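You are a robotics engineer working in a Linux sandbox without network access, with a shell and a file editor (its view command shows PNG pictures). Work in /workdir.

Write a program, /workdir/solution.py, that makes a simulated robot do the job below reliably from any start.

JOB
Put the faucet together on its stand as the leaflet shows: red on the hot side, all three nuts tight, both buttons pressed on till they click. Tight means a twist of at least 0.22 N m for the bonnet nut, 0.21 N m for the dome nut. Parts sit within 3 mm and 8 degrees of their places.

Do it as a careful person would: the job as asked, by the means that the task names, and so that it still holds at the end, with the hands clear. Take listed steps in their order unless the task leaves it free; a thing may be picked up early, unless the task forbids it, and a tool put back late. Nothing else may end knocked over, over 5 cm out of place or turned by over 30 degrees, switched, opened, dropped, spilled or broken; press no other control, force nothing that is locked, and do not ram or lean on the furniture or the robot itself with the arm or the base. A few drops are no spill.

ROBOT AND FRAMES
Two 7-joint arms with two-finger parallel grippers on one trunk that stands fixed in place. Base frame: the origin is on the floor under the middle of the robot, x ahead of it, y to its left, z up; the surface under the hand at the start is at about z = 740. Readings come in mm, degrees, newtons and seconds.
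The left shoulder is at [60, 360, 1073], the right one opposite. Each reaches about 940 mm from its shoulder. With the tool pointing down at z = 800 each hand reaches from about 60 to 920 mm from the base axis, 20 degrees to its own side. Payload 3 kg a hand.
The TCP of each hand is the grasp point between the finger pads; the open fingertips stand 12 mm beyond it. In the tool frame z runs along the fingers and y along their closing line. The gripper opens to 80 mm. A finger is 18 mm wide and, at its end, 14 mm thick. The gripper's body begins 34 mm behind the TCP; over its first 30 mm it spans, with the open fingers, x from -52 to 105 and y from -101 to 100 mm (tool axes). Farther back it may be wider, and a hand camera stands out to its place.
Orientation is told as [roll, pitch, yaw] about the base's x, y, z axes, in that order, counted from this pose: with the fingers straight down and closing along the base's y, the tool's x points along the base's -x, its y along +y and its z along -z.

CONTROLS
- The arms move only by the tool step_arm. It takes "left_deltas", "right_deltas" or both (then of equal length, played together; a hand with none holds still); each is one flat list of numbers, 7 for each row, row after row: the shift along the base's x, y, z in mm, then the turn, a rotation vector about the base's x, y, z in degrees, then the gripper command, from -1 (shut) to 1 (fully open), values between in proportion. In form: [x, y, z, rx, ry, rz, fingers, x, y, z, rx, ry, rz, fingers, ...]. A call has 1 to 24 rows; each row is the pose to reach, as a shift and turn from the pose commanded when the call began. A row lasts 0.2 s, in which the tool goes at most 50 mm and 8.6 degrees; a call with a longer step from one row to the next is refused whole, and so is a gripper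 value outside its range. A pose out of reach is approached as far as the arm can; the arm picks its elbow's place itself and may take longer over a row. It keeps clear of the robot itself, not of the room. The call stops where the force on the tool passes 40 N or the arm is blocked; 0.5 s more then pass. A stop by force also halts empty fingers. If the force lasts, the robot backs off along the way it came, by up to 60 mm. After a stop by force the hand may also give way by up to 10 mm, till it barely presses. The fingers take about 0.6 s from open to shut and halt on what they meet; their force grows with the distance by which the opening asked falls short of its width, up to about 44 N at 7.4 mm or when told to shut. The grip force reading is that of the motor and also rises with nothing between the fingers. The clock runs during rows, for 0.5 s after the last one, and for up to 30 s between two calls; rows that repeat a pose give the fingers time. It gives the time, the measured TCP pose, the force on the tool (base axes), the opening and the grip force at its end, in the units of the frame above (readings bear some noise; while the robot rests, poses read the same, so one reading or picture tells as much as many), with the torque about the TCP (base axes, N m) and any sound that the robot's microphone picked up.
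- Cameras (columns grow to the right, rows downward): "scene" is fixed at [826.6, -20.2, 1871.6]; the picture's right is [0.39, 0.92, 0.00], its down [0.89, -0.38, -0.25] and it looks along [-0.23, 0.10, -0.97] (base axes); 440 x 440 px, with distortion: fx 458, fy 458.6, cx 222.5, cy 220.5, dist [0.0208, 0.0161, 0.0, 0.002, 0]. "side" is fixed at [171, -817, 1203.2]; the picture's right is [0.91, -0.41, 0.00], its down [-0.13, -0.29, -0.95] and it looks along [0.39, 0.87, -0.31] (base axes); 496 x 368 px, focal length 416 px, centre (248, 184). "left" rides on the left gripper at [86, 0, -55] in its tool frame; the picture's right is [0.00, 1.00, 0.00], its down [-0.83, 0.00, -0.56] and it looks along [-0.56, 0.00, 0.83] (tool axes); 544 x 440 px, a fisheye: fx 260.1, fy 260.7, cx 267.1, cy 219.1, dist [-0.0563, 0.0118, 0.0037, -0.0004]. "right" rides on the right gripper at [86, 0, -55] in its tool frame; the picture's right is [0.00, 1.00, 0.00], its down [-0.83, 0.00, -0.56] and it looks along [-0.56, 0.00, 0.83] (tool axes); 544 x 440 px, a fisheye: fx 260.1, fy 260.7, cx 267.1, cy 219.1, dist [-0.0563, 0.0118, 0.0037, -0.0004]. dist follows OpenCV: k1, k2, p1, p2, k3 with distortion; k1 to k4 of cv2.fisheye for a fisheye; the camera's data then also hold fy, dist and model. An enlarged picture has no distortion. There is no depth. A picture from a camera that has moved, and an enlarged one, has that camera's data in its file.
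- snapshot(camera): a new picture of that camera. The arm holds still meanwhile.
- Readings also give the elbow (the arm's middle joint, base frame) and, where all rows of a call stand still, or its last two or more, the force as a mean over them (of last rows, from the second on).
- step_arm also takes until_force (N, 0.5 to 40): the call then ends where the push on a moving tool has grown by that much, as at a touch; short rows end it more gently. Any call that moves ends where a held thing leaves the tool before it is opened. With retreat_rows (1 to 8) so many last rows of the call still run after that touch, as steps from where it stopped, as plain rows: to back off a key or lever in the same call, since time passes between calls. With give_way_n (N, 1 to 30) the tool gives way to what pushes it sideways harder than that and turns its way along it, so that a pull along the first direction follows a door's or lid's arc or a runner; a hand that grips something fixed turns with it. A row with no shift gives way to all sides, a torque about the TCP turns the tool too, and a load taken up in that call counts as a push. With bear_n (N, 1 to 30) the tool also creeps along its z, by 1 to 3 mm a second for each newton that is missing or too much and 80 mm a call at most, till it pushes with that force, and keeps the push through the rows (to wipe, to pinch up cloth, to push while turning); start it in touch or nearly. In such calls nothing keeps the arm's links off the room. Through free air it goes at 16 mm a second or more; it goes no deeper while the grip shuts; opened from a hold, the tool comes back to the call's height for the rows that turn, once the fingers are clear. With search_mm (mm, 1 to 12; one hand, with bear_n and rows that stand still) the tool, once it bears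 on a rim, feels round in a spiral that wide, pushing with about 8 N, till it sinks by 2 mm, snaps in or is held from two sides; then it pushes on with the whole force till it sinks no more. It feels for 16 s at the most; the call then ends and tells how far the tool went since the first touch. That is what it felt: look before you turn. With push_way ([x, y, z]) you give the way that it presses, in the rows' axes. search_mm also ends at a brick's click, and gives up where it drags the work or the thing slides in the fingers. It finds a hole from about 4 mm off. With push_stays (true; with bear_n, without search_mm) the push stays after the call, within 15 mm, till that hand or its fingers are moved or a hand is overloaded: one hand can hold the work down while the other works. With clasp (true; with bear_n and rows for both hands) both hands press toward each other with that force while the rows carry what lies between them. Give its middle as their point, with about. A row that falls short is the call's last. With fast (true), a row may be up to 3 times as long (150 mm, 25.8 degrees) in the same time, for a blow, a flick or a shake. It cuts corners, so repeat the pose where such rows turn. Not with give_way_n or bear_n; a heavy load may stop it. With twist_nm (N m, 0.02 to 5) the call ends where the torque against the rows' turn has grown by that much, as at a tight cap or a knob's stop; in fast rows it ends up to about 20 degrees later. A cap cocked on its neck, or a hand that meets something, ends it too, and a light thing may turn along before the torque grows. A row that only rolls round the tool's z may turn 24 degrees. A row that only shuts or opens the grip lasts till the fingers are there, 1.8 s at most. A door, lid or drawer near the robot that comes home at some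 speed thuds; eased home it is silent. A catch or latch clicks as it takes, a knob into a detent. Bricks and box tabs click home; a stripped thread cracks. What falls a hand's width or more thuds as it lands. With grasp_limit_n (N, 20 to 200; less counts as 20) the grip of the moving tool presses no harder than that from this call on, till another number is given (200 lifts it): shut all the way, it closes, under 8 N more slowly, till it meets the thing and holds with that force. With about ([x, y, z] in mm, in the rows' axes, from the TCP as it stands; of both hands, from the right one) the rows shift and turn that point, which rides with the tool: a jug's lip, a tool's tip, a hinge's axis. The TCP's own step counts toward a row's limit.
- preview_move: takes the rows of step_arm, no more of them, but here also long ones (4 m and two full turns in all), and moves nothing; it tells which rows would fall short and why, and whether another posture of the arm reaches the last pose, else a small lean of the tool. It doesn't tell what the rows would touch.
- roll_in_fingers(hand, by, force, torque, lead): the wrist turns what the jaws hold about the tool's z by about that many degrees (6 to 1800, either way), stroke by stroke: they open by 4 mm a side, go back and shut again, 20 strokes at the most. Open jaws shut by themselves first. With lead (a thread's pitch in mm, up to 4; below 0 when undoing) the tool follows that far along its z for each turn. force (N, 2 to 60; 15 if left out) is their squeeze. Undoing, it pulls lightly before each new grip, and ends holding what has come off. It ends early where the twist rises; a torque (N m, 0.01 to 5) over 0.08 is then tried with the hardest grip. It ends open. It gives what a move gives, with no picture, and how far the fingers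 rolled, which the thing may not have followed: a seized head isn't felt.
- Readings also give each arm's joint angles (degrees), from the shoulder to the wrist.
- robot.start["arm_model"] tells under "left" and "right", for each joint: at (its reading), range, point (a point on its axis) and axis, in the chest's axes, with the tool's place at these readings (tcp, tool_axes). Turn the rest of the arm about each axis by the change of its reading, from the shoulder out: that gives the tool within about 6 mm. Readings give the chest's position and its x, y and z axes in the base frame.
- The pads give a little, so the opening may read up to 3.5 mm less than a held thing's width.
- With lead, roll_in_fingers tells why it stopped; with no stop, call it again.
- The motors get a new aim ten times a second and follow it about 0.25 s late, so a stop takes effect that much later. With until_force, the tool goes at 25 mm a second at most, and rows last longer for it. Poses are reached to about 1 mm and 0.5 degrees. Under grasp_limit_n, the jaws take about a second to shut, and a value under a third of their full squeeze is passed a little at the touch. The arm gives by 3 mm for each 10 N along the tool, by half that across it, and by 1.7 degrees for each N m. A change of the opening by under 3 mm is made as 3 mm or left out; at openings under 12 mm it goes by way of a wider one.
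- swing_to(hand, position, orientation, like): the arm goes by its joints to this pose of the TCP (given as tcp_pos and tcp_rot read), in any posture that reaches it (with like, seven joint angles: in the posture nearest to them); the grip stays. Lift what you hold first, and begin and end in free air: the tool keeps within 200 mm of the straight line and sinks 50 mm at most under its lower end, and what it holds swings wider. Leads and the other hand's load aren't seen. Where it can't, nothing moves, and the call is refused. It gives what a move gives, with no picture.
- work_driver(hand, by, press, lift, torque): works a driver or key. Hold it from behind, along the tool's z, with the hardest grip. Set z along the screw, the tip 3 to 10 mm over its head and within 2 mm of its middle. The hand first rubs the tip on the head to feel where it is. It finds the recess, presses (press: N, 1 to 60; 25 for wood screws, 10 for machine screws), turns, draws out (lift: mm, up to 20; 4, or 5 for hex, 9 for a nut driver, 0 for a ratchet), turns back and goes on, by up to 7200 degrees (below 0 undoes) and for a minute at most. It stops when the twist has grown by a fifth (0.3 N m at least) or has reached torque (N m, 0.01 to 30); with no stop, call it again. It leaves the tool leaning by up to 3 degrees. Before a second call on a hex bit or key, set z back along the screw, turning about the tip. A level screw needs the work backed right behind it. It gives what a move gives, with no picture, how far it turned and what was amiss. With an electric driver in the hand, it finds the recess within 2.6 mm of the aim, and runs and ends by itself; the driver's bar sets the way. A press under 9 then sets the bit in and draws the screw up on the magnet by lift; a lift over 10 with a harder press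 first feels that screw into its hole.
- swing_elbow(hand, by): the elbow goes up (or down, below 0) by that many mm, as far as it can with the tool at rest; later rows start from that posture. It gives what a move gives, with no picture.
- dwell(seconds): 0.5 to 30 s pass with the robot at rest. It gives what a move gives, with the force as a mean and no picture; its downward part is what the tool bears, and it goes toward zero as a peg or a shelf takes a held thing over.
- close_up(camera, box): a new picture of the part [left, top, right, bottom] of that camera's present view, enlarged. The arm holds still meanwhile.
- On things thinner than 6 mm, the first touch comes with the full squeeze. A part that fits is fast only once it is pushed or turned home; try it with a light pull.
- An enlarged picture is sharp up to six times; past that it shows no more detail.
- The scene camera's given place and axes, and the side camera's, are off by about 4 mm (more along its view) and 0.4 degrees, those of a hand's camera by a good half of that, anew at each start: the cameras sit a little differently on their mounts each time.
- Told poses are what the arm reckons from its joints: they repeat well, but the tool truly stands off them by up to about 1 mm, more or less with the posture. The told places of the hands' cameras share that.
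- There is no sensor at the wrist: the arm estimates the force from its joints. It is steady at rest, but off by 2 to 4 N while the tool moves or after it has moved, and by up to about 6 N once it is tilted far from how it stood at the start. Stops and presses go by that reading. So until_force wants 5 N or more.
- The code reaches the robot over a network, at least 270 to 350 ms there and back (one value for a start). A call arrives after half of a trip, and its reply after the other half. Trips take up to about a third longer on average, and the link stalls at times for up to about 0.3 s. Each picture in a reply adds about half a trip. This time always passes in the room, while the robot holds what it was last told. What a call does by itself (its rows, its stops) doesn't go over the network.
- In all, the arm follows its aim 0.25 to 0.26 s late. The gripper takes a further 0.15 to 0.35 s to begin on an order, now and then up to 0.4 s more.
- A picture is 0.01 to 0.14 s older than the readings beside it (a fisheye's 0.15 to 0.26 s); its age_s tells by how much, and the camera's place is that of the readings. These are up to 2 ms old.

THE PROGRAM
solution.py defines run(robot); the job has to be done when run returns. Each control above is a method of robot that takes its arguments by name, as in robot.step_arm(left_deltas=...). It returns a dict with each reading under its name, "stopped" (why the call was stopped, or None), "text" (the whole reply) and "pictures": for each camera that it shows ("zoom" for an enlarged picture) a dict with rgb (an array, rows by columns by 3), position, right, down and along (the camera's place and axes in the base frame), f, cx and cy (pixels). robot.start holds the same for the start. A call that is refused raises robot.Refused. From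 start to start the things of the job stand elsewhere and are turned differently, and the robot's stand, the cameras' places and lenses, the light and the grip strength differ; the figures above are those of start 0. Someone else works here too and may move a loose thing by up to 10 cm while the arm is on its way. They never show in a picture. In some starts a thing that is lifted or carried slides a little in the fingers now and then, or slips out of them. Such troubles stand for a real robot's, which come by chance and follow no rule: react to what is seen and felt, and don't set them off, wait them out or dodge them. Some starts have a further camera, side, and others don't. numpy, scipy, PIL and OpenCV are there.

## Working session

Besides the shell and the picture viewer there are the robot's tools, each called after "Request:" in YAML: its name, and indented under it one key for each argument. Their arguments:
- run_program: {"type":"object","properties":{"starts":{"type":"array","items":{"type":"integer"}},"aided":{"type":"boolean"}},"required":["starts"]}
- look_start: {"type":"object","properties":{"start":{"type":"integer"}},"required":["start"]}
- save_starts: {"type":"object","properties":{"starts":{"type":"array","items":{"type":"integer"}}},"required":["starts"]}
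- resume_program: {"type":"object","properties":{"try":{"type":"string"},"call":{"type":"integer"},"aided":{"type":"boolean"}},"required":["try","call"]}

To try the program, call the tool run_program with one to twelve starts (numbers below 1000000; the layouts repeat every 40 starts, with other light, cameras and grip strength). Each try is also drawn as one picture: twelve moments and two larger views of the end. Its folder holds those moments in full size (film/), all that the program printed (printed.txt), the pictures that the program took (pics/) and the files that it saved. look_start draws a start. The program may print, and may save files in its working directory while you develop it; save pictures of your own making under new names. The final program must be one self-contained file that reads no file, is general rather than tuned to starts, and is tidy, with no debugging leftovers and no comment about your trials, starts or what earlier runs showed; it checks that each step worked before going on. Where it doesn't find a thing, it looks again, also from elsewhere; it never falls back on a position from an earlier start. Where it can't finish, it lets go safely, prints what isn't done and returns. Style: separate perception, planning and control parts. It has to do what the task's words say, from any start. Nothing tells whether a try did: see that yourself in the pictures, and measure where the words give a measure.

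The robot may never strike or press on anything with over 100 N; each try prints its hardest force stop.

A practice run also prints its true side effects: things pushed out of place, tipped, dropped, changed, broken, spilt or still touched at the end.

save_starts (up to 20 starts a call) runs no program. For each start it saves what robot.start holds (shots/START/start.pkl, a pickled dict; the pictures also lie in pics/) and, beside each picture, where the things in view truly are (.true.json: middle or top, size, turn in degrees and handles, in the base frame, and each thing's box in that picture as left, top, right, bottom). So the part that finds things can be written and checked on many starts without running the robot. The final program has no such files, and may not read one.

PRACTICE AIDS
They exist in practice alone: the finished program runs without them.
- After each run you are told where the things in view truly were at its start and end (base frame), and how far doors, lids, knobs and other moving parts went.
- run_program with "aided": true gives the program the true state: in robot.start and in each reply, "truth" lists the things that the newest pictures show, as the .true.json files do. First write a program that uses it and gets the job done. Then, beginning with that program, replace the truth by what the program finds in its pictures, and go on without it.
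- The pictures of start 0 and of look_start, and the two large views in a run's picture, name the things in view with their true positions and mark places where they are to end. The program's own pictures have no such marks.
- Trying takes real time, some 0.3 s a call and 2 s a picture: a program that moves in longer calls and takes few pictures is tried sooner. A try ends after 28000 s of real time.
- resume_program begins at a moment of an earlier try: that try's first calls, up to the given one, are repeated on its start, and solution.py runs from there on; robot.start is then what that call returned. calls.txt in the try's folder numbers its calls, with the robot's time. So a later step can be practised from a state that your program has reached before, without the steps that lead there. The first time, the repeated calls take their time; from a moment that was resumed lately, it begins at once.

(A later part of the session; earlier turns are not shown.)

```bash
cd /workdir; ls; ls dev; cat dev/p1_geometry.py dev/p2_shapes.py
```

```text
dev
mont.py
pics
runs
shots
solution.py
start0
truth.py
base0.py
base1.py
cal.pkl
data.py
e1.py
e2.py
e3.py
e4.py
e5.py
e6.py
fit0.py
lib.py
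meas.py
p1_geometry.py
p2_shapes.py
p3_perception.py
stands.txt
t1.py
t2.py
viz.py
"""Put a two-handle faucet together on its stand, in the leaflet's order.

Parts of the program: geometry, shapes (the parts' drawings), perception (finding
shapes in the hand cameras' pictures), planning (grasps that are free and in reach),
control (the arms' motions) and the job's steps.  Units: mm, degrees, N and N m.
"""
from dataclasses import dataclass, field
from functools import cached_property

import cv2
import numpy as np
from scipy.spatial.transform import Rotation

# ======================================================================== geometry

X, Y, Z = np.eye(3)
TOOL_DOWN = np.diag([-1.0, 1.0, -1.0])


def unit(v):
    v = np.asarray(v, float)
    return v / np.maximum(np.linalg.norm(v, axis=-1, keepdims=True), 1e-9)


def turn(rotvec):
    """The rotation matrix of a rotation vector in degrees."""
    return Rotation.from_rotvec(rotvec, degrees=True).as_matrix()


def rotvec_of(rotation):
    return Rotation.from_matrix(rotation).as_rotvec(degrees=True)


def turn_between(a, b):
    """The least rotation that takes direction a to direction b."""
    axis = np.cross(a, b)
    return turn(unit(axis) * np.degrees(np.arctan2(np.linalg.norm(axis), np.dot(a, b))))


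def frame(position=(0, 0, 0), rotation=None):
    pose = np.eye(4)
    pose[:3, 3] = position
    if rotation is not None:
        pose[:3, :3] = rotation
    return pose


def inverse(pose):
    return frame(-pose[:3, 3] @ pose[:3, :3], pose[:3, :3].T)


def carry(pose, points):
    """Points of a frame, told in that frame's parent."""
    return np.asarray(points, float) @ pose[:3, :3].T + pose[:3, 3]


def shifted(pose, shift):
    return frame(pose[:3, 3] + shift, pose[:3, :3])


def at_height(pose, z):
    return shifted(pose, Z * (z - pose[2, 3]))


def heading(direction):
    return np.degrees(np.arctan2(direction[1], direction[0]))


def tilt_of(pose):
    return np.degrees(np.arccos(np.clip(pose[2, 2], -1, 1)))


def apart(a, b):
    """The level distance between two poses."""
    return np.linalg.norm(a[:2, 3] - b[:2, 3])


def wrap(angle, period=360.0):
    return (angle + period / 2) % period - period / 2


def ramp(value, low, high):
    return np.clip((value - low) / (high - low), 0, 1)


class Cylinder:
    def __init__(self, start, end, radius):
        self.start, self.end, self.radius = np.array(start, float), np.array(end, float), radius
        self.length = np.linalg.norm(self.end - self.start)
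        self.axis = unit(self.end - self.start)

    def distance(self, points):
        offset = points - (self.start + self.end) / 2
        along = offset @ self.axis
        out = np.sqrt(np.maximum(np.sum(offset ** 2, -1) - along ** 2, 0)) - self.radius
        past = np.abs(along) - self.length / 2
        return np.hypot(np.maximum(out, 0), np.maximum(past, 0)) + np.minimum(np.maximum(out, past), 0)

    def skin(self, spacing):
        rings = [(self.radius, z) for z in np.linspace(0, self.length, int(self.length / spacing) + 2)]
        rings += [(r, z) for r in np.arange(1, self.radius, spacing) for z in (0, self.length)]
        points = np.vstack([circle(r, z, count=max(6, int(6.3 * r / spacing)))[0] for r, z in rings])
        return carry(frame(self.start, turn_between(Z, self.axis)), points)

    def outline(self, eye):
        """The two straight edges that an eye sees at the cylinder's sides."""
        toward = eye - self.start - self.axis * ((eye - self.start) @ self.axis)
        near = min(self.radius / max(np.linalg.norm(toward), 1e-6), 1.0)
        across = np.cross(self.axis, unit(toward)) * np.sqrt(1 - near ** 2)
        sides = [self.radius * (unit(toward) * near + way * across) for way in (1, -1)]
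        return [line(self.start + side, self.end + side, 2.5) for side in sides]


class Box:
    def __init__(self, low, high):
        self.low, self.high = np.array(low, float), np.array(high, float)

    def distance(self, points):
        past = np.maximum(self.low - points, points - self.high)
        return np.linalg.norm(np.maximum(past, 0), axis=-1) + np.minimum(past.max(-1), 0)

    def skin(self, spacing):
        ticks = [np.linspace(a, b, int((b - a) / spacing) + 2) for a, b in zip(self.low, self.high)]
        points = np.stack(np.meshgrid(*ticks), -1).reshape(-1, 3)
        return points[self.distance(points) > -1e-6]


def line(start, end, spacing=4.0):
    """An edge, as points and their tangents."""
    start, end = np.array(start, float), np.array(end, float)
    count = max(2, int(np.linalg.norm(end - start) / spacing))
    steps = (np.arange(count)[:, None] + 0.5) / count
    return start + steps * (end - start), np.tile(unit(end - start), (count, 1))


def loop(points):
    return points, unit(np.roll(points, -1, 0) - np.roll(points, 1, 0))


def circle(radius, z, x=0.0, y=0.0, count=36, lobes=0, depth=0.0):
    angle = (np.arange(count) + 0.5) * 2 * np.pi / count
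    radius = radius - depth * (1 - np.cos(lobes * angle)) / 2
    return loop(np.stack([x + radius * np.cos(angle), y + radius * np.sin(angle), z + 0 * angle], 1))


def rectangle(x0, x1, y0, y1, z, spacing=4.0, corner=0.0):
    return [line((x0 + corner, y, z), (x1 - corner, y, z), spacing) for y in (y0, y1)] + \
           [line((x, y0 + corner, z), (x, y1 - corner, z), spacing) for x in (x0, x1)]


def patch(x0, x1, y0, y1, z, spacing=3.0):
    """Points that fill a level rectangle."""
    xs, ys = np.meshgrid(np.arange(x0 + 1, x1, spacing), np.arange(y0 + 1, y1, spacing))
    return np.stack([xs.ravel(), ys.ravel(), np.full(xs.size, float(z))], 1)


def band(inner, outer, z, x=0.0, y=0.0):
    """Points that fill a level ring."""
    return np.vstack([circle(r, z, x, y, max(8, int(3 * r)))[0] for r in np.arange(inner, outer + 0.1, 1.5)])


def border(x0, x1, y0, y1, z):
    """Points just outside a level rectangle."""
    return np.vstack([edge[0] for gap in (4, 7) for edge in rectangle(x0 - gap, x1 + gap, y0 - gap, y1 + gap, z)])


# ========================================================================== shapes

TABLE_Z = 740.0
DECK_HEIGHT = 50.0
VALVE_Y, VALVE_TOP, POST_TOP, ROD_X = 51.0, 30.0, 75.0, 22.0


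@dataclass(eq=False)
class Shape:
    """A rigid thing in its own frame: z is up and 0 at its foot."""
    name: str
    solids: list
    edges: list = field(default_factory=list)      # sharp edges, as points and tangents
    barrels: list = field(default_factory=list)    # cylinders whose sides show as edges
    paint: list = field(default_factory=list)      # (colour, weight, points); below 0: not that colour
    period: float = 0.0                            # it looks the same after this turn; 0 if round
    rests: tuple = (frame(),)                      # its poses when it lies at the table's origin

    @cached_property
    def skin(self):
        return np.vstack([solid.skin(4.0) for solid in self.solids])

    @cached_property
    def height(self):
        return self.skin[:, 2].max()

    @cached_property
    def radius(self):
        return np.linalg.norm(self.skin[:, :2], axis=1).max()

    def distance(self, points):
        return np.min([solid.distance(points) for solid in self.solids], axis=0)

    def outline(self, eye):
        curves = self.edges + [edge for barrel in self.barrels for edge in barrel.outline(eye)]
        return np.vstack([curve[0] for curve in curves]), np.vstack([curve[1] for curve in curves])


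def upright(radius, low, high, x=0.0, y=0.0):
    return Cylinder((x, y, low), (x, y, high), radius)


def disc_paint(colour, inner, outer, z):
    return [(colour, 1.0, band(inner + 1.5, outer - 1.5, z)), (colour, -1.0, band(outer + 4, outer + 7, z))]


def make_stand():
    """Its origin is where the post meets the deck; the hot side is +y and the spout points to -x."""
    valves = [upright(13.8, 0, VALVE_TOP, y=y) for y in (VALVE_Y, -VALVE_Y)]
    hot, cold = (-40.5, -29.7, 34.2, 67.9, 0), (-40.5, -29.7, -67.9, -34.2, 0)
    deck = (-42.2, 46, -100, 100, 0)
    blank = patch(*deck, spacing=5)
    return Shape(
        'stand',
        [Box((-42.2, -100, -10), (46, 100, 0)), Box((-35, -90, -46), (39, 90, -10)),
         Box((-52, -115, -50), (52, 115, -45)), upright(7.9, 0, 63), upright(5, 63, POST_TOP), *valves],
        rectangle(*deck) + rectangle(*hot, 2) + rectangle(*cold, 2),
        [upright(7.8, 14, 58)] + [upright(13.75, 13, 27, y=y) for y in (VALVE_Y, -VALVE_Y)],
        [('white', 0.6, blank[(np.abs(blank[:, 0] - 2) > 22) | (np.abs(blank[:, 1]) > 75)]),
         ('white', -0.6, border(*deck)), ('red', 0.25, patch(*hot)), ('blue', 0.25, patch(*cold)),
         ('brass', 0.2, np.vstack([band(1, 9, 0, y=y) for y in (VALVE_Y, 0, -VALVE_Y)]))],
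        360, (frame(Z * DECK_HEIGHT),))


def make_strip(name, colour, thickness, ribs=()):
    """The gasket and the deck plate: the origin is the middle hole, and the small hole lies at +x."""
    holes = [(14.7, 0, VALVE_Y), (14.7, 0, -VALVE_Y), (8.7, 0, 0), (4.0, ROD_X, 0)]
    outer = (-24, 31, -83, 83, thickness)
    face = patch(-22, 30, -78, 79, thickness)
    for radius, x, y in holes:
        face = face[np.hypot(face[:, 0] - x, face[:, 1] - y) > radius + 1.5]
    return Shape(
        name, [Box((-24, -83, 0), (31, 83, thickness)), *ribs],
        rectangle(*outer, corner=16) + [circle(r, thickness, x, y, 32 if r > 5 else 20) for r, x, y in holes],
        [], [(colour, 1.0, face), (colour, -0.5, border(*outer)),
             (colour, -0.5, np.vstack([band(1, 10, thickness, y=y) for y in (VALVE_Y, -VALVE_Y)]))], 360)


def make_cartridge(colour):
    return Shape(
        colour + ' cartridge', [upright(9.9, 0, 20), upright(4, 20, 59)],
        [circle(9.8, 19.3), circle(9.8, 0.6), circle(3.9, 58.2, count=16)],
        [upright(9.9, 1, 19), upright(4, 24, 57)], disc_paint(colour, 2.5, 10, 16))


def make_button(colour):
    return Shape(colour + ' button', [upright(11, 0, 11)], [circle(10.9, 9.6), circle(10.9, 0.4)],
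                 [upright(11, 1, 9)], disc_paint(colour, -0.5, 11, 9))


def make_spout():
    """Its origin is under the hub; the outlet is at -x and the lift rod's guide at +x."""
    bends = [(-13, 0, 32), (-58, 0, 55), (-96, 0, 60), (-108, 0, 42)]
    tubes = [Cylinder(a, b, 10) for a, b in zip(bends, bends[1:])]
    hub, guide = upright(15, 0, 50), upright(6.5, 0, 20, ROD_X)
    solids = [hub, guide, *tubes]
    plane = patch(-130, 45, -15, 85, 0, 2.0)[:, [0, 2, 1]]
    gap = np.min([solid.distance(plane) for solid in solids], axis=0)
    rests = tuple(frame(Z * 15, turn(Y * -2.7) @ turn(X * way)) for way in (90, -90))
    return Shape(
        'spout', solids, [circle(15, 0), circle(15, 50), circle(6.5, 0, ROD_X, count=16),
                          circle(6.5, 20, ROD_X, count=16)],
        solids, [('pale', 1.0, plane[gap < -3]), ('pale', -1.0, plane[(gap > 3) & (gap < 9)])], 360, rests)


STAND = make_stand()
GASKET = make_strip('gasket', 'black', 3)
PLATE = make_strip('deck plate', 'pale', 9, [Box((18, y - 1.5, 9), (30, y + 1.5, 14)) for y in (-10, 10)])
SEAT = Shape('valve seat', [upright(9.9, 0, 10)], [circle(9.8, 9.7), circle(9.8, 0.3)],
             [upright(9.9, 1, 9)], disc_paint('black', 3, 10, 6))
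CARTRIDGES = {colour: make_cartridge(colour) for colour in ('red', 'blue')}
BONNET = Shape('bonnet nut', [upright(17, 0, 16)],
               [circle(18, 15.7, count=72, lobes=12, depth=1.2), circle(5.3, 15.7, count=24)],
               [], disc_paint('brass', 6, 17, 16), 30)
SPOUT = make_spout()
DOME = Shape('dome nut', [upright(14, 0, 14), upright(11, 14, 17)], [circle(11, 17), circle(14, 14)],
             [], disc_paint('pale', -0.5, 13, 16))
SLEEVE = Shape('trim sleeve', [upright(22.4, 0, 30)], [circle(22.2, 29.8, count=60), circle(5.3, 30, count=24)],
               [], disc_paint('pale', 6, 22, 30))
HANDLE = Shape('handle', [upright(20.5, 0, 24)],
               [circle(21, 23.7, count=64, lobes=8, depth=1.5), circle(4.7, 24, count=24)],
               [], disc_paint('pale', 5, 20, 24), 45)
BUTTONS = {colour: make_button(colour) for colour in ('red', 'blue')}
ROD = Shape('lift rod', [upright(2.5, 0, 100), upright(7.5, 100, 116)], [circle(7.4, 114.5), circle(7.4, 101)],
            [upright(2.5, 28, 98), upright(7.5, 102, 114)])
ROD_SOCKET = np.array([55.0, 0.0, 12.0])
HOLDER = Shape('rod holder', [Box((-75, -31, 0), (75, 31, 10)), upright(11, 10, 36, ROD_SOCKET[0]),
                              upright(8, 10, 30, -20)],
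               rectangle(-75, 75, -31, 31, 10), [],
               [('slate', 1.0, patch(-74, 75, -30, 31, 10)), ('slate', -1.0, border(-75, 75, -31, 31, 10))], 180)
RACK = Shape('rack', [Box((-70, -48, 0), (70, 48, 6))] + [Box((-70, y - 5, 6), (70, y + 5, 18)) for y in (-29, 29)],
             rectangle(-70, 70, -48, 48, 6), [],
             [('brass', 1.0, patch(-69, 70, -47, 48, 8)), ('brass', -1.0, border(-70, 70, -48, 48, 8))], 180)
LEAFLET = Shape('leaflet', [Box((-2, -212, 0), (2, 212, 300))],
                [line((0, -210, 0), (0, 210, 0), 8)] + [line((0, y, 0), (0, y, 90)) for y in (-210, 210)], [],
                [('white', 1.0, patch(2, 14, -205, 205, 0)[:, [2, 1, 0]]),
                 ('white', -0.7, patch(-28, -6, -205, 205, 0)[:, [2, 1, 0]]),
                 ('white', -0.3, np.vstack([patch(2, 14, y, y + 24, 0) for y in (-240, 216)])[:, [2, 1, 0]])],
                360, (frame(Z * 2, turn(Y * 35)),))


@dataclass(eq=False)
class Thing:
    shape: Shape
    pose: np.ndarray
    score: float = 0.0

    @property
    def position(self):
        return self.pose[:3, 3]

    @property
    def skin(self):
        return carry(self.pose, self.shape.skin)

    @property
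    def middle(self):
        return carry(self.pose, (self.shape.skin.min(0) + self.shape.skin.max(0)) / 2)

    def distance(self, points):
        return self.shape.distance(carry(inverse(self.pose), points))


FINGERTIP = 12.0
PALM = [Box((-20, -101, -62), (20, 101, -35)), Box((-29, -102, -112), (29, 102, -62)),
        Box((-53, -15, -86), (-28, 15, -45)), Box((73, -16, -88), (111, 16, -49)), Box((28, -8, -102), (76, 8, -70))]


def gripper(opening):
    """The hand's shape in the tool frame."""
    fingers = []
    for way in (1, -1):
        for width, inner, outer, back, front in ((9, 0, 14.5, -9, FINGERTIP), (10.5, 6, 21, -18, -9),
                                                 (11, 10, 27, -36, -18)):
            near, far = sorted(way * (opening / 2 + y) for y in (inner, outer))
            fingers.append(Box((-width, near, back), (width, far, front)))
    return Shape('gripper', fingers + PALM)
```

```bash
cd /workdir/dev; cat p3_perception.py; cat lib.py viz.py data.py base1.py t2.py
```

```text
# ====================================================================== perception

EDGE_CONTRAST = 1.6     # grey levels a pixel: weaker slopes are grain


class Camera:
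    """What has been learned about a hand's camera."""

    def __init__(self):
        self.mount = frame()                        # its true place in the frame that it is told to have
        self.table_colour = np.full(3, 128.0)


class View:
    """An enlarged picture (so without distortion), with the hand that took it."""

    def __init__(self, picture, camera, hand=None):
        self.rgb = picture['rgb'].astype(np.float32)
        self.told = frame(picture['position'], np.stack([picture[k] for k in ('right', 'down', 'along')], 1))
        self.focal, self.centre = picture['f'], np.array([picture['cx'], picture['cy']])
        self.camera, self.hand = camera, hand
        self.size = np.array(self.rgb.shape[1::-1])

    @property
    def pose(self):
        return self.told @ self.camera.mount

    @property
    def eye(self):
        return self.pose[:3, 3]

    @cached_property
    def smooth(self):
        return cv2.GaussianBlur(self.rgb, (0, 0), 0.9)

    @cached_property
    def slopes(self):
        soft = cv2.GaussianBlur(self.rgb, (0, 0), 1.5)
        return [cv2.Sobel(soft, -1, dx, 1 - dx, scale=1 / 8) for dx in (1, 0)]

    @cached_property
    def colours(self):
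        """How much each pixel is of each colour, judged against the green table."""
        r, g, b = np.log((cv2.GaussianBlur(self.rgb, (0, 0), 1.2) + 8) / (self.camera.table_colour + 8)).T
        warm, cool, light = (r - g).T, (b - g).T, np.maximum(np.maximum(r, g), b).T
        red = ramp(warm + 0.8 * np.minimum(cool, 0), 0.3, 0.55)
        blue = ramp(cool - warm, 0.25, 0.5)
        brass = ramp(-cool, 0.17, 0.33) * (1 - red)
        black = ramp(-light, 0.7, 1.0) * (1 - brass) * (1 - red) * (1 - blue)
        plain = np.clip(1 - red - blue - brass - black, 0, 1)
        grey = ramp(warm + 0.3 * cool, 0.0, 0.13) * plain
        maps = dict(red=red, blue=blue, brass=brass, black=black,
                    pale=np.maximum(grey, ramp(light, 0.15, 0.5) * plain),
                    white=grey * ramp(light, -0.1, 0.15), slate=grey * ramp(-light, 0.05, 0.25))
        return {name: np.ascontiguousarray(value, np.float32) for name, value in maps.items()}

    def project(self, points):
        """The pixels of points of the base frame, and the size of a pixel there."""
        local = carry(inverse(self.pose), points)
        depth = np.maximum(local[..., 2:], 1e-3)
        return self.centre + self.focal * local[..., :2] / depth, depth[..., 0] / self.focal

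    def margin(self, pixels):
        return np.minimum(pixels, self.size - 1 - pixels).min(-1)

    def shows(self, point, margin=10):
        return self.margin(self.project(point)[0]) > margin

    def hidden(self, points, screens):
        """Which of the points lie behind one of the screens or the hand."""
        steps = np.geomspace(0.8, 130, 36)[None, :, None]
        rays = points[:, None] + steps * unit(self.eye - points)[:, None]
        blocked = np.zeros(len(points), bool)
        for thing in screens:
            blocked |= (thing.distance(rays) < -0.25).any(1)
        if self.hand is not None:
            local = carry(inverse(self.hand.pose), rays)
            blocked |= np.min([solid.distance(local) for solid in self.hand.shape.solids[:7]], axis=(0, 2)) < 0.5
        return blocked


def sample(image, pixels):
    pixels = np.clip(pixels, -1e4, 1e4).astype(np.float32)
    return cv2.remap(image, pixels[..., 0], pixels[..., 1], cv2.INTER_LINEAR, borderMode=cv2.BORDER_REPLICATE)


class Trace:
    """The visible edges of a thing, as they should lie in one view."""

    def __init__(self, view, thing, screens=()):
        self.view = view
        points, tangents = thing.shape.outline(carry(inverse(thing.pose), view.eye))
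        seen = view.margin(view.project(carry(thing.pose, points))[0]) > 4
        seen[seen] = ~view.hidden(carry(thing.pose, points[seen]), [thing, *screens])
        self.own, self.tangents = points[seen], tangents[seen]
        self.place(thing.pose)

    def place(self, pose):
        self.points = carry(pose, self.own)
        self.pixels, self.scale = self.view.project(self.points)
        self.along = unit(self.view.project(self.points + 0.1 * self.tangents @ pose[:3, :3].T)[0] - self.pixels)
        self.normals = np.stack([-self.along[:, 1], self.along[:, 0]], 1)
        # How far each edge moves across itself in the picture (in mm at its depth) as its point moves.
        camera = self.view.pose[:3, :3]
        slant = np.sum(self.normals * (self.pixels - self.view.centre), 1) / self.view.focal
        self.pull = np.column_stack([self.normals, -slant]) @ camera.T

    def measure(self, reach):
        """How far (mm) across each edge the picture's own edge lies, and whether there is one."""
        span = max(2.0, reach / np.median(self.scale))
        steps = np.arange(-np.ceil(span) - 1.5, np.ceil(span) + 1.6, 0.5)
        across = self.pixels[:, None] + self.normals[:, None] * steps[None, :, None]
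        profile = sum(sample(self.view.smooth, across + k * self.along[:, None]) for k in (-2, -1, 0, 1, 2)) / 5
        slope = np.linalg.norm(profile[:, 2:] - profile[:, :-2], axis=2) / np.sqrt(3)
        before, middle, after = slope[:, :-2], slope[:, 1:-1], slope[:, 2:]
        steps = steps[2:-2]
        peaks = np.sqrt(middle) * (middle >= np.maximum(before, after)) * np.exp(-0.5 * (steps / span) ** 2)
        pick = np.arange(len(peaks)), peaks.argmax(1)
        bend = np.minimum(before[pick] - 2 * middle[pick] + after[pick], -1e-6)
        offset = steps[pick[1]] + 0.25 * (before[pick] - after[pick]) / bend
        return offset * self.scale, (peaks[pick] > 0) & (middle[pick] > EDGE_CONTRAST)

    def agreement(self):
        """For each point, how well an edge of the picture lies on it: 0 to 1."""
        offset, found = self.measure(0.8)
        return found * np.exp(-0.5 * (offset / np.maximum(0.35, 0.6 * self.scale)) ** 2)

    def support(self, shifts):
        """The summed strength of the picture's edges under the trace, for each shift of the thing."""
        pixels = self.view.project(self.points + shifts[:, None])[0]
        slope = sum(sample(image, pixels) * self.normals[:, k, None] for k, image in enumerate(self.view.slopes))
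        return np.tanh(np.linalg.norm(slope, axis=2) / 8).sum(1)


def traces_of(thing, views, screens=()):
    return [trace for trace in (Trace(view, thing, screens) for view in views) if len(trace.own) >= 8]


def nudged(pose, change, axes):
    """A pose shifted and turned about its origin by six numbers, told in the given axes."""
    return frame(pose[:3, 3] + axes @ change[:3], turn(axes @ change[3:]) @ pose[:3, :3])


def levers(pull, arms, axes):
    return np.hstack([pull @ axes, np.radians(np.cross(arms, pull)) @ axes])


def fit(thing, views, slack, screens=(), reach=2.5, axes=np.eye(3), camera=None):
    """The thing moved till its edges lie on the pictures' edges; its score tells how well they do.

    slack is how far it may plausibly be off: three shifts and three turns in the given axes.
    Given a camera (the one that took the views), its mount is fitted along with the thing.
    """
    slack = np.maximum(np.concatenate([slack, [2.5, 2.5, 2.5, 0.3, 0.3, 0.3] if camera else []]), 1e-3)
    change, result = np.zeros(len(slack)), Thing(thing.shape, thing.pose)
    traces = traces_of(result, views, screens)
    for round_, now in enumerate(np.geomspace(reach, 0.5, 8)):
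        if round_ == 4:
            traces = traces_of(result, views, screens)
        if not traces:
            return result
        rows, misses, weights, tolerances = [], [], [], []
        for trace in traces:
            offset, found = trace.measure(now)
            row = levers(trace.pull, trace.points - result.position, axes)
            if camera:
                row = np.hstack([row, -levers(trace.pull, trace.points - trace.view.eye, trace.view.pose[:3, :3])])
            rows.append(row)
            misses.append(offset)
            weights.append(found * min(1.0, 30 / len(offset)) / (0.06 + 0.3 * trace.scale) ** 2)
            tolerances.append(np.maximum(now / 3, 0.4 * trace.scale))
        rows, misses, weights, tolerances = map(np.concatenate, (rows, misses, weights, tolerances))
        step = np.zeros(len(slack))
        for _ in range(6):
            trust = weights / (1 + ((misses - rows @ step) / tolerances) ** 2)
            step = np.linalg.solve(rows.T @ (rows * trust[:, None]) + np.diag(slack ** -2.0),
                                   rows.T @ (trust * misses) - change / slack ** 2)
        change += step
        result.pose = nudged(thing.pose, change[:6], axes)
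        if camera:
            camera.mount = nudged(frame(), change[6:], np.eye(3))
        for trace in traces:
            trace.place(result.pose)
    agreement = np.concatenate([trace.agreement() for trace in traces])
    result.score = agreement.sum() / max(len(agreement), 30)
    return result


def slide_onto_edges(thing, views, shifts, screens=()):
    """The thing at that one of the shifts where the most edges lie under its own."""
    traces = traces_of(thing, views, screens)
    if not traces:
        return Thing(thing.shape, thing.pose)
    support = sum(trace.support(shifts) for trace in traces) / max(30, sum(len(trace.own) for trace in traces))
    return Thing(thing.shape, shifted(thing.pose, shifts[support.argmax()]), support.max())


def grid(first, second, span, spacing):
    """Shifts that fill a square along two directions."""
    ticks = np.arange(-span, span + 1e-6, spacing)
    return (ticks[:, None, None] * first + ticks[None, :, None] * second).reshape(-1, 3)


def paint_score(thing, views, screens=()):
    """How well the colours in the views suit the thing: about 1 at best."""
    total = 0.0
    for colour, weight, points in thing.shape.paint:
        points = carry(thing.pose, points[::len(points) // 80 + 1])
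        values = []
        for view in views:
            pixels = view.project(points)[0]
            seen = (view.margin(pixels) > 1) & ~view.hidden(points, screens)
            values.append(sample(view.colours[colour], pixels[None])[0][seen])
        values = np.concatenate(values)
        total += weight * (values.mean() if len(values) else 0.0)
    return total


class Mosaic:
    """The views' colours, laid out on level planes as if seen from straight above."""

    def __init__(self, views, low, high, spacing):
        self.views, self.low, self.spacing = views, np.array(low, float), spacing
        ticks = [np.arange(a, b, spacing) for a, b in zip(low, high)]
        self.cells = np.stack(np.meshgrid(*ticks, [0.0], indexing='ij'), -1)[:, :, 0]
        self.planes = {}

    def layer(self, colour, z):
        z = 8 * round(z / 8)
        if z not in self.planes:
            cells, looks = self.cells + Z * z, []
            for view in self.views:
                pixels = view.project(cells)[0].astype(np.float32)
                weight = ramp(view.margin(pixels), 0, 15) * unit(view.eye - cells)[..., 2] ** 10
                looks.append((view, pixels, weight.astype(np.float32)))
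            self.planes[z] = looks
        looks = self.planes[z]
        return sum(sample(view.colours[colour], pixels) * weight for view, pixels, weight in looks) / \
            np.maximum(sum(weight for _, _, weight in looks), 1e-6)

    def candidates(self, shape, count, floor=TABLE_Z):
        """The poses on a level floor at which the colours suit the shape best."""
        best = np.full(self.cells.shape[:2], -np.inf)
        chosen, poses = np.zeros(best.shape, int), []
        height = carry(shape.rests[0], shape.paint[0][2])[:, 2].mean()
        layers = {colour: self.layer(colour, floor + height) for colour in {entry[0] for entry in shape.paint}}
        hub = np.append(carry(shape.rests[0], shape.paint[0][2]).mean(0)[:2], 0) * (shape.period > 90)
        for rest in shape.rests:
            hub[1] = carry(rest, shape.paint[0][2])[:, 1].mean() * (shape.period > 90)
            for yaw in np.arange(0, shape.period, 5) if shape.period > 90 else [0]:
                pose = frame(rotation=turn(Z * yaw)) @ shifted(rest, -hub)
                score = sum(cv2.filter2D(layer, -1, self.kernel(shape, pose, colour), borderType=cv2.BORDER_CONSTANT)
                            for colour, layer in layers.items())
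                chosen[score > best] = len(poses)
                best = np.maximum(best, score)
                poses.append(pose)
        found = []
        for _ in range(count):
            cell = np.unravel_index(best.argmax(), best.shape)
            if best[cell] < 0.15:
                break
            found.append(Thing(shape, shifted(poses[chosen[cell]], self.cells[cell] + Z * floor), best[cell]))
            best[np.linalg.norm(self.cells - self.cells[cell], axis=2) < min(shape.radius + 4, 30)] = -np.inf
        return found

    def kernel(self, shape, pose, colour):
        entries = [(weight, np.rint(carry(pose, points)[:, :2] / self.spacing).astype(int))
                   for name, weight, points in shape.paint if name == colour]
        half = np.max([np.abs(cells).max(0) for _, cells in entries], axis=0)
        kernel = np.zeros(2 * half + 1, np.float32)
        for weight, cells in entries:
            np.add.at(kernel, tuple((cells + half).T), weight / len(cells))
        return kernel


import glob,os
_d=os.path.dirname(os.path.abspath(__file__))
for _f in sorted(glob.glob(_d+'/p[0-9]_*.py')): exec(compile(open(_f).read(),_f,'exec'))
from lib import *
from PIL import Image
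def overlay(view,things,screens=(),crop=None,size=None,gamma=1):
    im=(255*(view.rgb/255)**(1/gamma)).astype(np.uint8)
    pts=[Trace(view,t,screens).pixels for t in things]
    allp=np.vstack(pts) if pts and sum(map(len,pts)) else np.array([[0,0],[543,543.]])
    if crop is None: x0,y0,w=0,0,im.shape[1]
    else:
        c=(allp.min(0)+allp.max(0))/2; w=(allp.max(0)-allp.min(0)).max()*crop; x0,y0=c-w/2
    size=size or int(w); k=size/w
    im=cv2.warpAffine(im,np.array([[k,0,-x0*k],[0,k,-y0*k]],float),(size,size),flags=cv2.INTER_CUBIC)
    for P in pts:
        for u in P: cv2.circle(im,tuple((((u-[x0,y0])*k)*16).astype(int).tolist()),10,(255,0,255),-1,cv2.LINE_AA,4)
    return im
def sheet(ims,cols,out='/tmp/m1.png'):
    h,w=ims[0].shape[:2]; rows=(len(ims)+cols-1)//cols; M=np.zeros((rows*h,cols*w,3),np.uint8)
    for k,im in enumerate(ims): M[k//cols*h:k//cols*h+h,k%cols*w:k%cols*w+w]=cv2.resize(im,(w,h))
    Image.fromarray(M).save(out)
import json,glob,numpy as np
from PIL import Image
def pic(path):
    p=json.load(open(path[:-4]+'.json'))
    for k in ('position','right','down','along'): p[k]=np.array(p[k])
    p['rgb']=np.array(Image.open(path).convert('RGB')); return p
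def load(start,run='010'):
    d=f'/workdir/runs/{run}_start{start}'; idx=json.load(open(d+'/index.json')); fs=sorted(glob.glob(d+'/pics/*_zoom.png'))
    assert len(fs)==len(idx),(len(fs),len(idx))
    for e,f in zip(idx,fs): e['pic']=pic(f)
    return idx
STARTS=[4,5,9,11,14,16,17,18,19]
import numpy as np, time, pickle
from PIL import Image
from scipy.spatial.transform import Rotation as Rot
R0=np.diag([-1.,1,-1])
def rpy2R(r): return Rot.from_euler('xyz',r,degrees=True).as_matrix()@R0
def R2rpy(R): return Rot.from_matrix(R@R0).as_euler('xyz',degrees=True)
def Y(y): return rpy2R([0,0,y])
class Arm:
    last=None
    def __init__(s,robot,h):
        s.r=robot; s.h=h; Arm.last=robot.start; s.p=s.pos; s.Rc=s.R; s.g=1. if s.rd('gripper_force')<3 else -1.
        if s.g>0: s.g=s.rd('opening')/40-1
    def rd(s,k): return Arm.last[s.h+'_'+k]
    @property
    def pos(s): return np.array(s.rd('tcp_pos'))
    @property
    def R(s): return rpy2R(s.rd('tcp_rot'))
    def call(s,name,**k):
        r=getattr(s.r,name)(**k)
        if 'left_tcp_pos' in r: Arm.last=r
        return r
    def move(s,p=None,R=None,w=None,step=45,z=None,n=1,**k):
        if w is not None: s.g=w/40-1
        p=s.p.copy() if p is None else np.array(p,float); R=s.Rc if R is None else R
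        if z is not None: p[2]=z
        while True:
            d=p-s.p; rv=Rot.from_matrix(R@s.Rc.T).as_rotvec(degrees=True)
            N=int(max(n,np.ceil(np.linalg.norm(d)/step),np.ceil(np.linalg.norm(rv)/8))); m=min(N,24)
            rows=[]
            for i in range(1,m+1): rows+=list(d*i/N)+list(rv*i/N)+[s.g]
            r=s.call('step_arm',**{s.h+'_deltas':[float(x) for x in rows]},**k)
            if r['stopped'] or 'bear_n' in k:
                if np.linalg.norm(d)>0.1 and 'bear_n' not in k: u=d/np.linalg.norm(d); s.p=s.p+u*((s.pos-s.p)@u)
                else: s.p=s.pos; s.Rc=s.R
                return r
            s.p=s.p+d*m/N; s.Rc=Rot.from_rotvec(rv*m/N,degrees=True).as_matrix()@s.Rc
            if N<=24: return r
    def swing(s,p,R,like='here'):
        k={} if like is None else dict(like=s.rd('joint angles') if like=='here' else like)
        s.call('swing_to',hand=s.h,position=[float(x) for x in p],orientation=[float(x) for x in R2rpy(R)],**k); s.p=np.array(p,float); s.Rc=R
    def sync(s): s.swing(s.p,s.Rc)
    def brief(s,tag):
        r=Arm.last;h=s.h
        extra=[l for l in r['text'].split('\n') if not l.startswith(('clock','left_','right_','chest','left joints','right joints'))]
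        extra=[e[:200].replace("the force on the tool changed by as much as was asked; the commanded pose now lies on the row's line, as far along as the tool got",'F') for e in extra]
        print(tag,r[h+'_tcp_pos'],r[h+'_tcp_rot'],'F',r[h+'_force'],'o',r[h+'_opening'],r[h+'_gripper_force'],*extra)
    def zoom(s,name,P=None,half=60):
        R=s.R; c=s.pos+R@np.array([86,0,-55.]); P=s.pos if P is None else P
        M=np.array([[0,1,0],[-.8278,0,-.5611],[-.5611,0,.8278]])@R.T
        q=M@(np.array(P)-c); th=np.arctan2(np.hypot(q[0],q[1]),q[2])
        td=th*(1-.0563*th**2+.0118*th**4+.0037*th**6-.0004*th**8)
        u=267.1+260.1*td*q[0]/np.hypot(q[0],q[1]); v=219.1+260.7*td*q[1]/np.hypot(q[0],q[1])
        w=half/np.linalg.norm(q)*260
        p=s.call('close_up',camera=s.h,box=[int(max(0,u-w)),int(max(0,v-w)),int(min(544,u+w)),int(min(440,v+w))])['pictures']['zoom']
        p['tcp']=s.pos;p['R']=R;p['opening']=s.rd('opening'); Image.fromarray(p['rgb']).save(name+'.png'); pickle.dump(p,open(name+'.pkl','wb'))
    def pick(s,x,y,z,yaw,w,lim=200,zs=930):
        s.move(z=max(zs,s.p[2])); s.move([x,y,zs],Y(yaw),min(80,w+16)); s.move(z=z+20); s.move(z=z,step=10)
        s.move(w=0,grasp_limit_n=lim); s.brief('gripped'); s.move(z=zs)
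    def down(s,z,f=10):
        s.move(z=z,step=5,until_force=f); s.brief('down')
def side(robot,pic,name=None,near=None,box=[235,160,315,240]):
    r=robot.close_up(camera='side',box=box)
    Image.fromarray(r['pictures']['zoom']['rgb']).save(pic+'.png')
    L=[t for t in r['truth'] if t['name']==name]
    if near is not None: L.sort(key=lambda t:np.linalg.norm(np.array(t['centre'][:2])-near[:2]))
    print('   truth',pic,name,[(t['centre'],t['yaw'],t['tilt'],t['foot_top_z']) for t in L[:1]])
SX,SY=624.2,50.1
from viz import *
import data,time,pickle
np.set_printoptions(precision=2,suppress=True,linewidth=160)
out={}
for s in data.STARTS:
    idx=data.load(s); cams={h:Camera() for h in('left','right')}
    for e in idx: e['view']=View(e['pic'],cams[e['hand']],Thing(gripper(80),frame(e['tcp'],np.array(e['R']))))
    for h in cams: cams[h].table_colour=np.median(np.concatenate([e['view'].rgb[::4,::4].reshape(-1,3) for e in idx if e['tag']=='survey' and e['hand']==h]),0)
    V=[e['view'] for e in idx if e['tag']=='survey']
    t=time.time(); M=Mosaic(V,(260,-700),(1020,680),3.0); C=M.candidates(STAND,2); t1=time.time()-t
    st=C[0]; res={}
    for h in cams:
        W=[e['view'] for e in idx if e['tag']=='cal' and e['hand']==h]
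        a=max((slide_onto_edges(Thing(STAND,nudged(st.pose,np.array([0,0,0,0,0,y]),np.eye(3))),W[:2],grid(X,Y,8,1)) for y in (-4,-2,0,2,4)),key=lambda t:t.score)
        a=fit(a,W,[5,5,0,0,0,3],reach=6,camera=cams[h]); res[h]=a
        per=np.array([ (lambda f:np.r_[f.position-a.position,heading(f.pose[:,0])-heading(a.pose[:,0])])(fit(a,[w],[2,2,2,0,0,1],reach=1.5)) for w in W])
        print(s,h,[round(c.score,2) for c in C],a.position,round(heading(a.pose[:,0]),2),'score %.2f'%a.score,'mount',cams[h].mount[:3,3],rotvec_of(cams[h].mount[:3,:3]),'perview',per.std(0),'t %.1f %.1f'%(t1,time.time()-t))
    out[s]=dict(stand=res['right'].pose,mount={h:cams[h].mount for h in cams},table={h:cams[h].table_colour for h in cams})
pickle.dump(out,open('cal.pkl','wb'))
```

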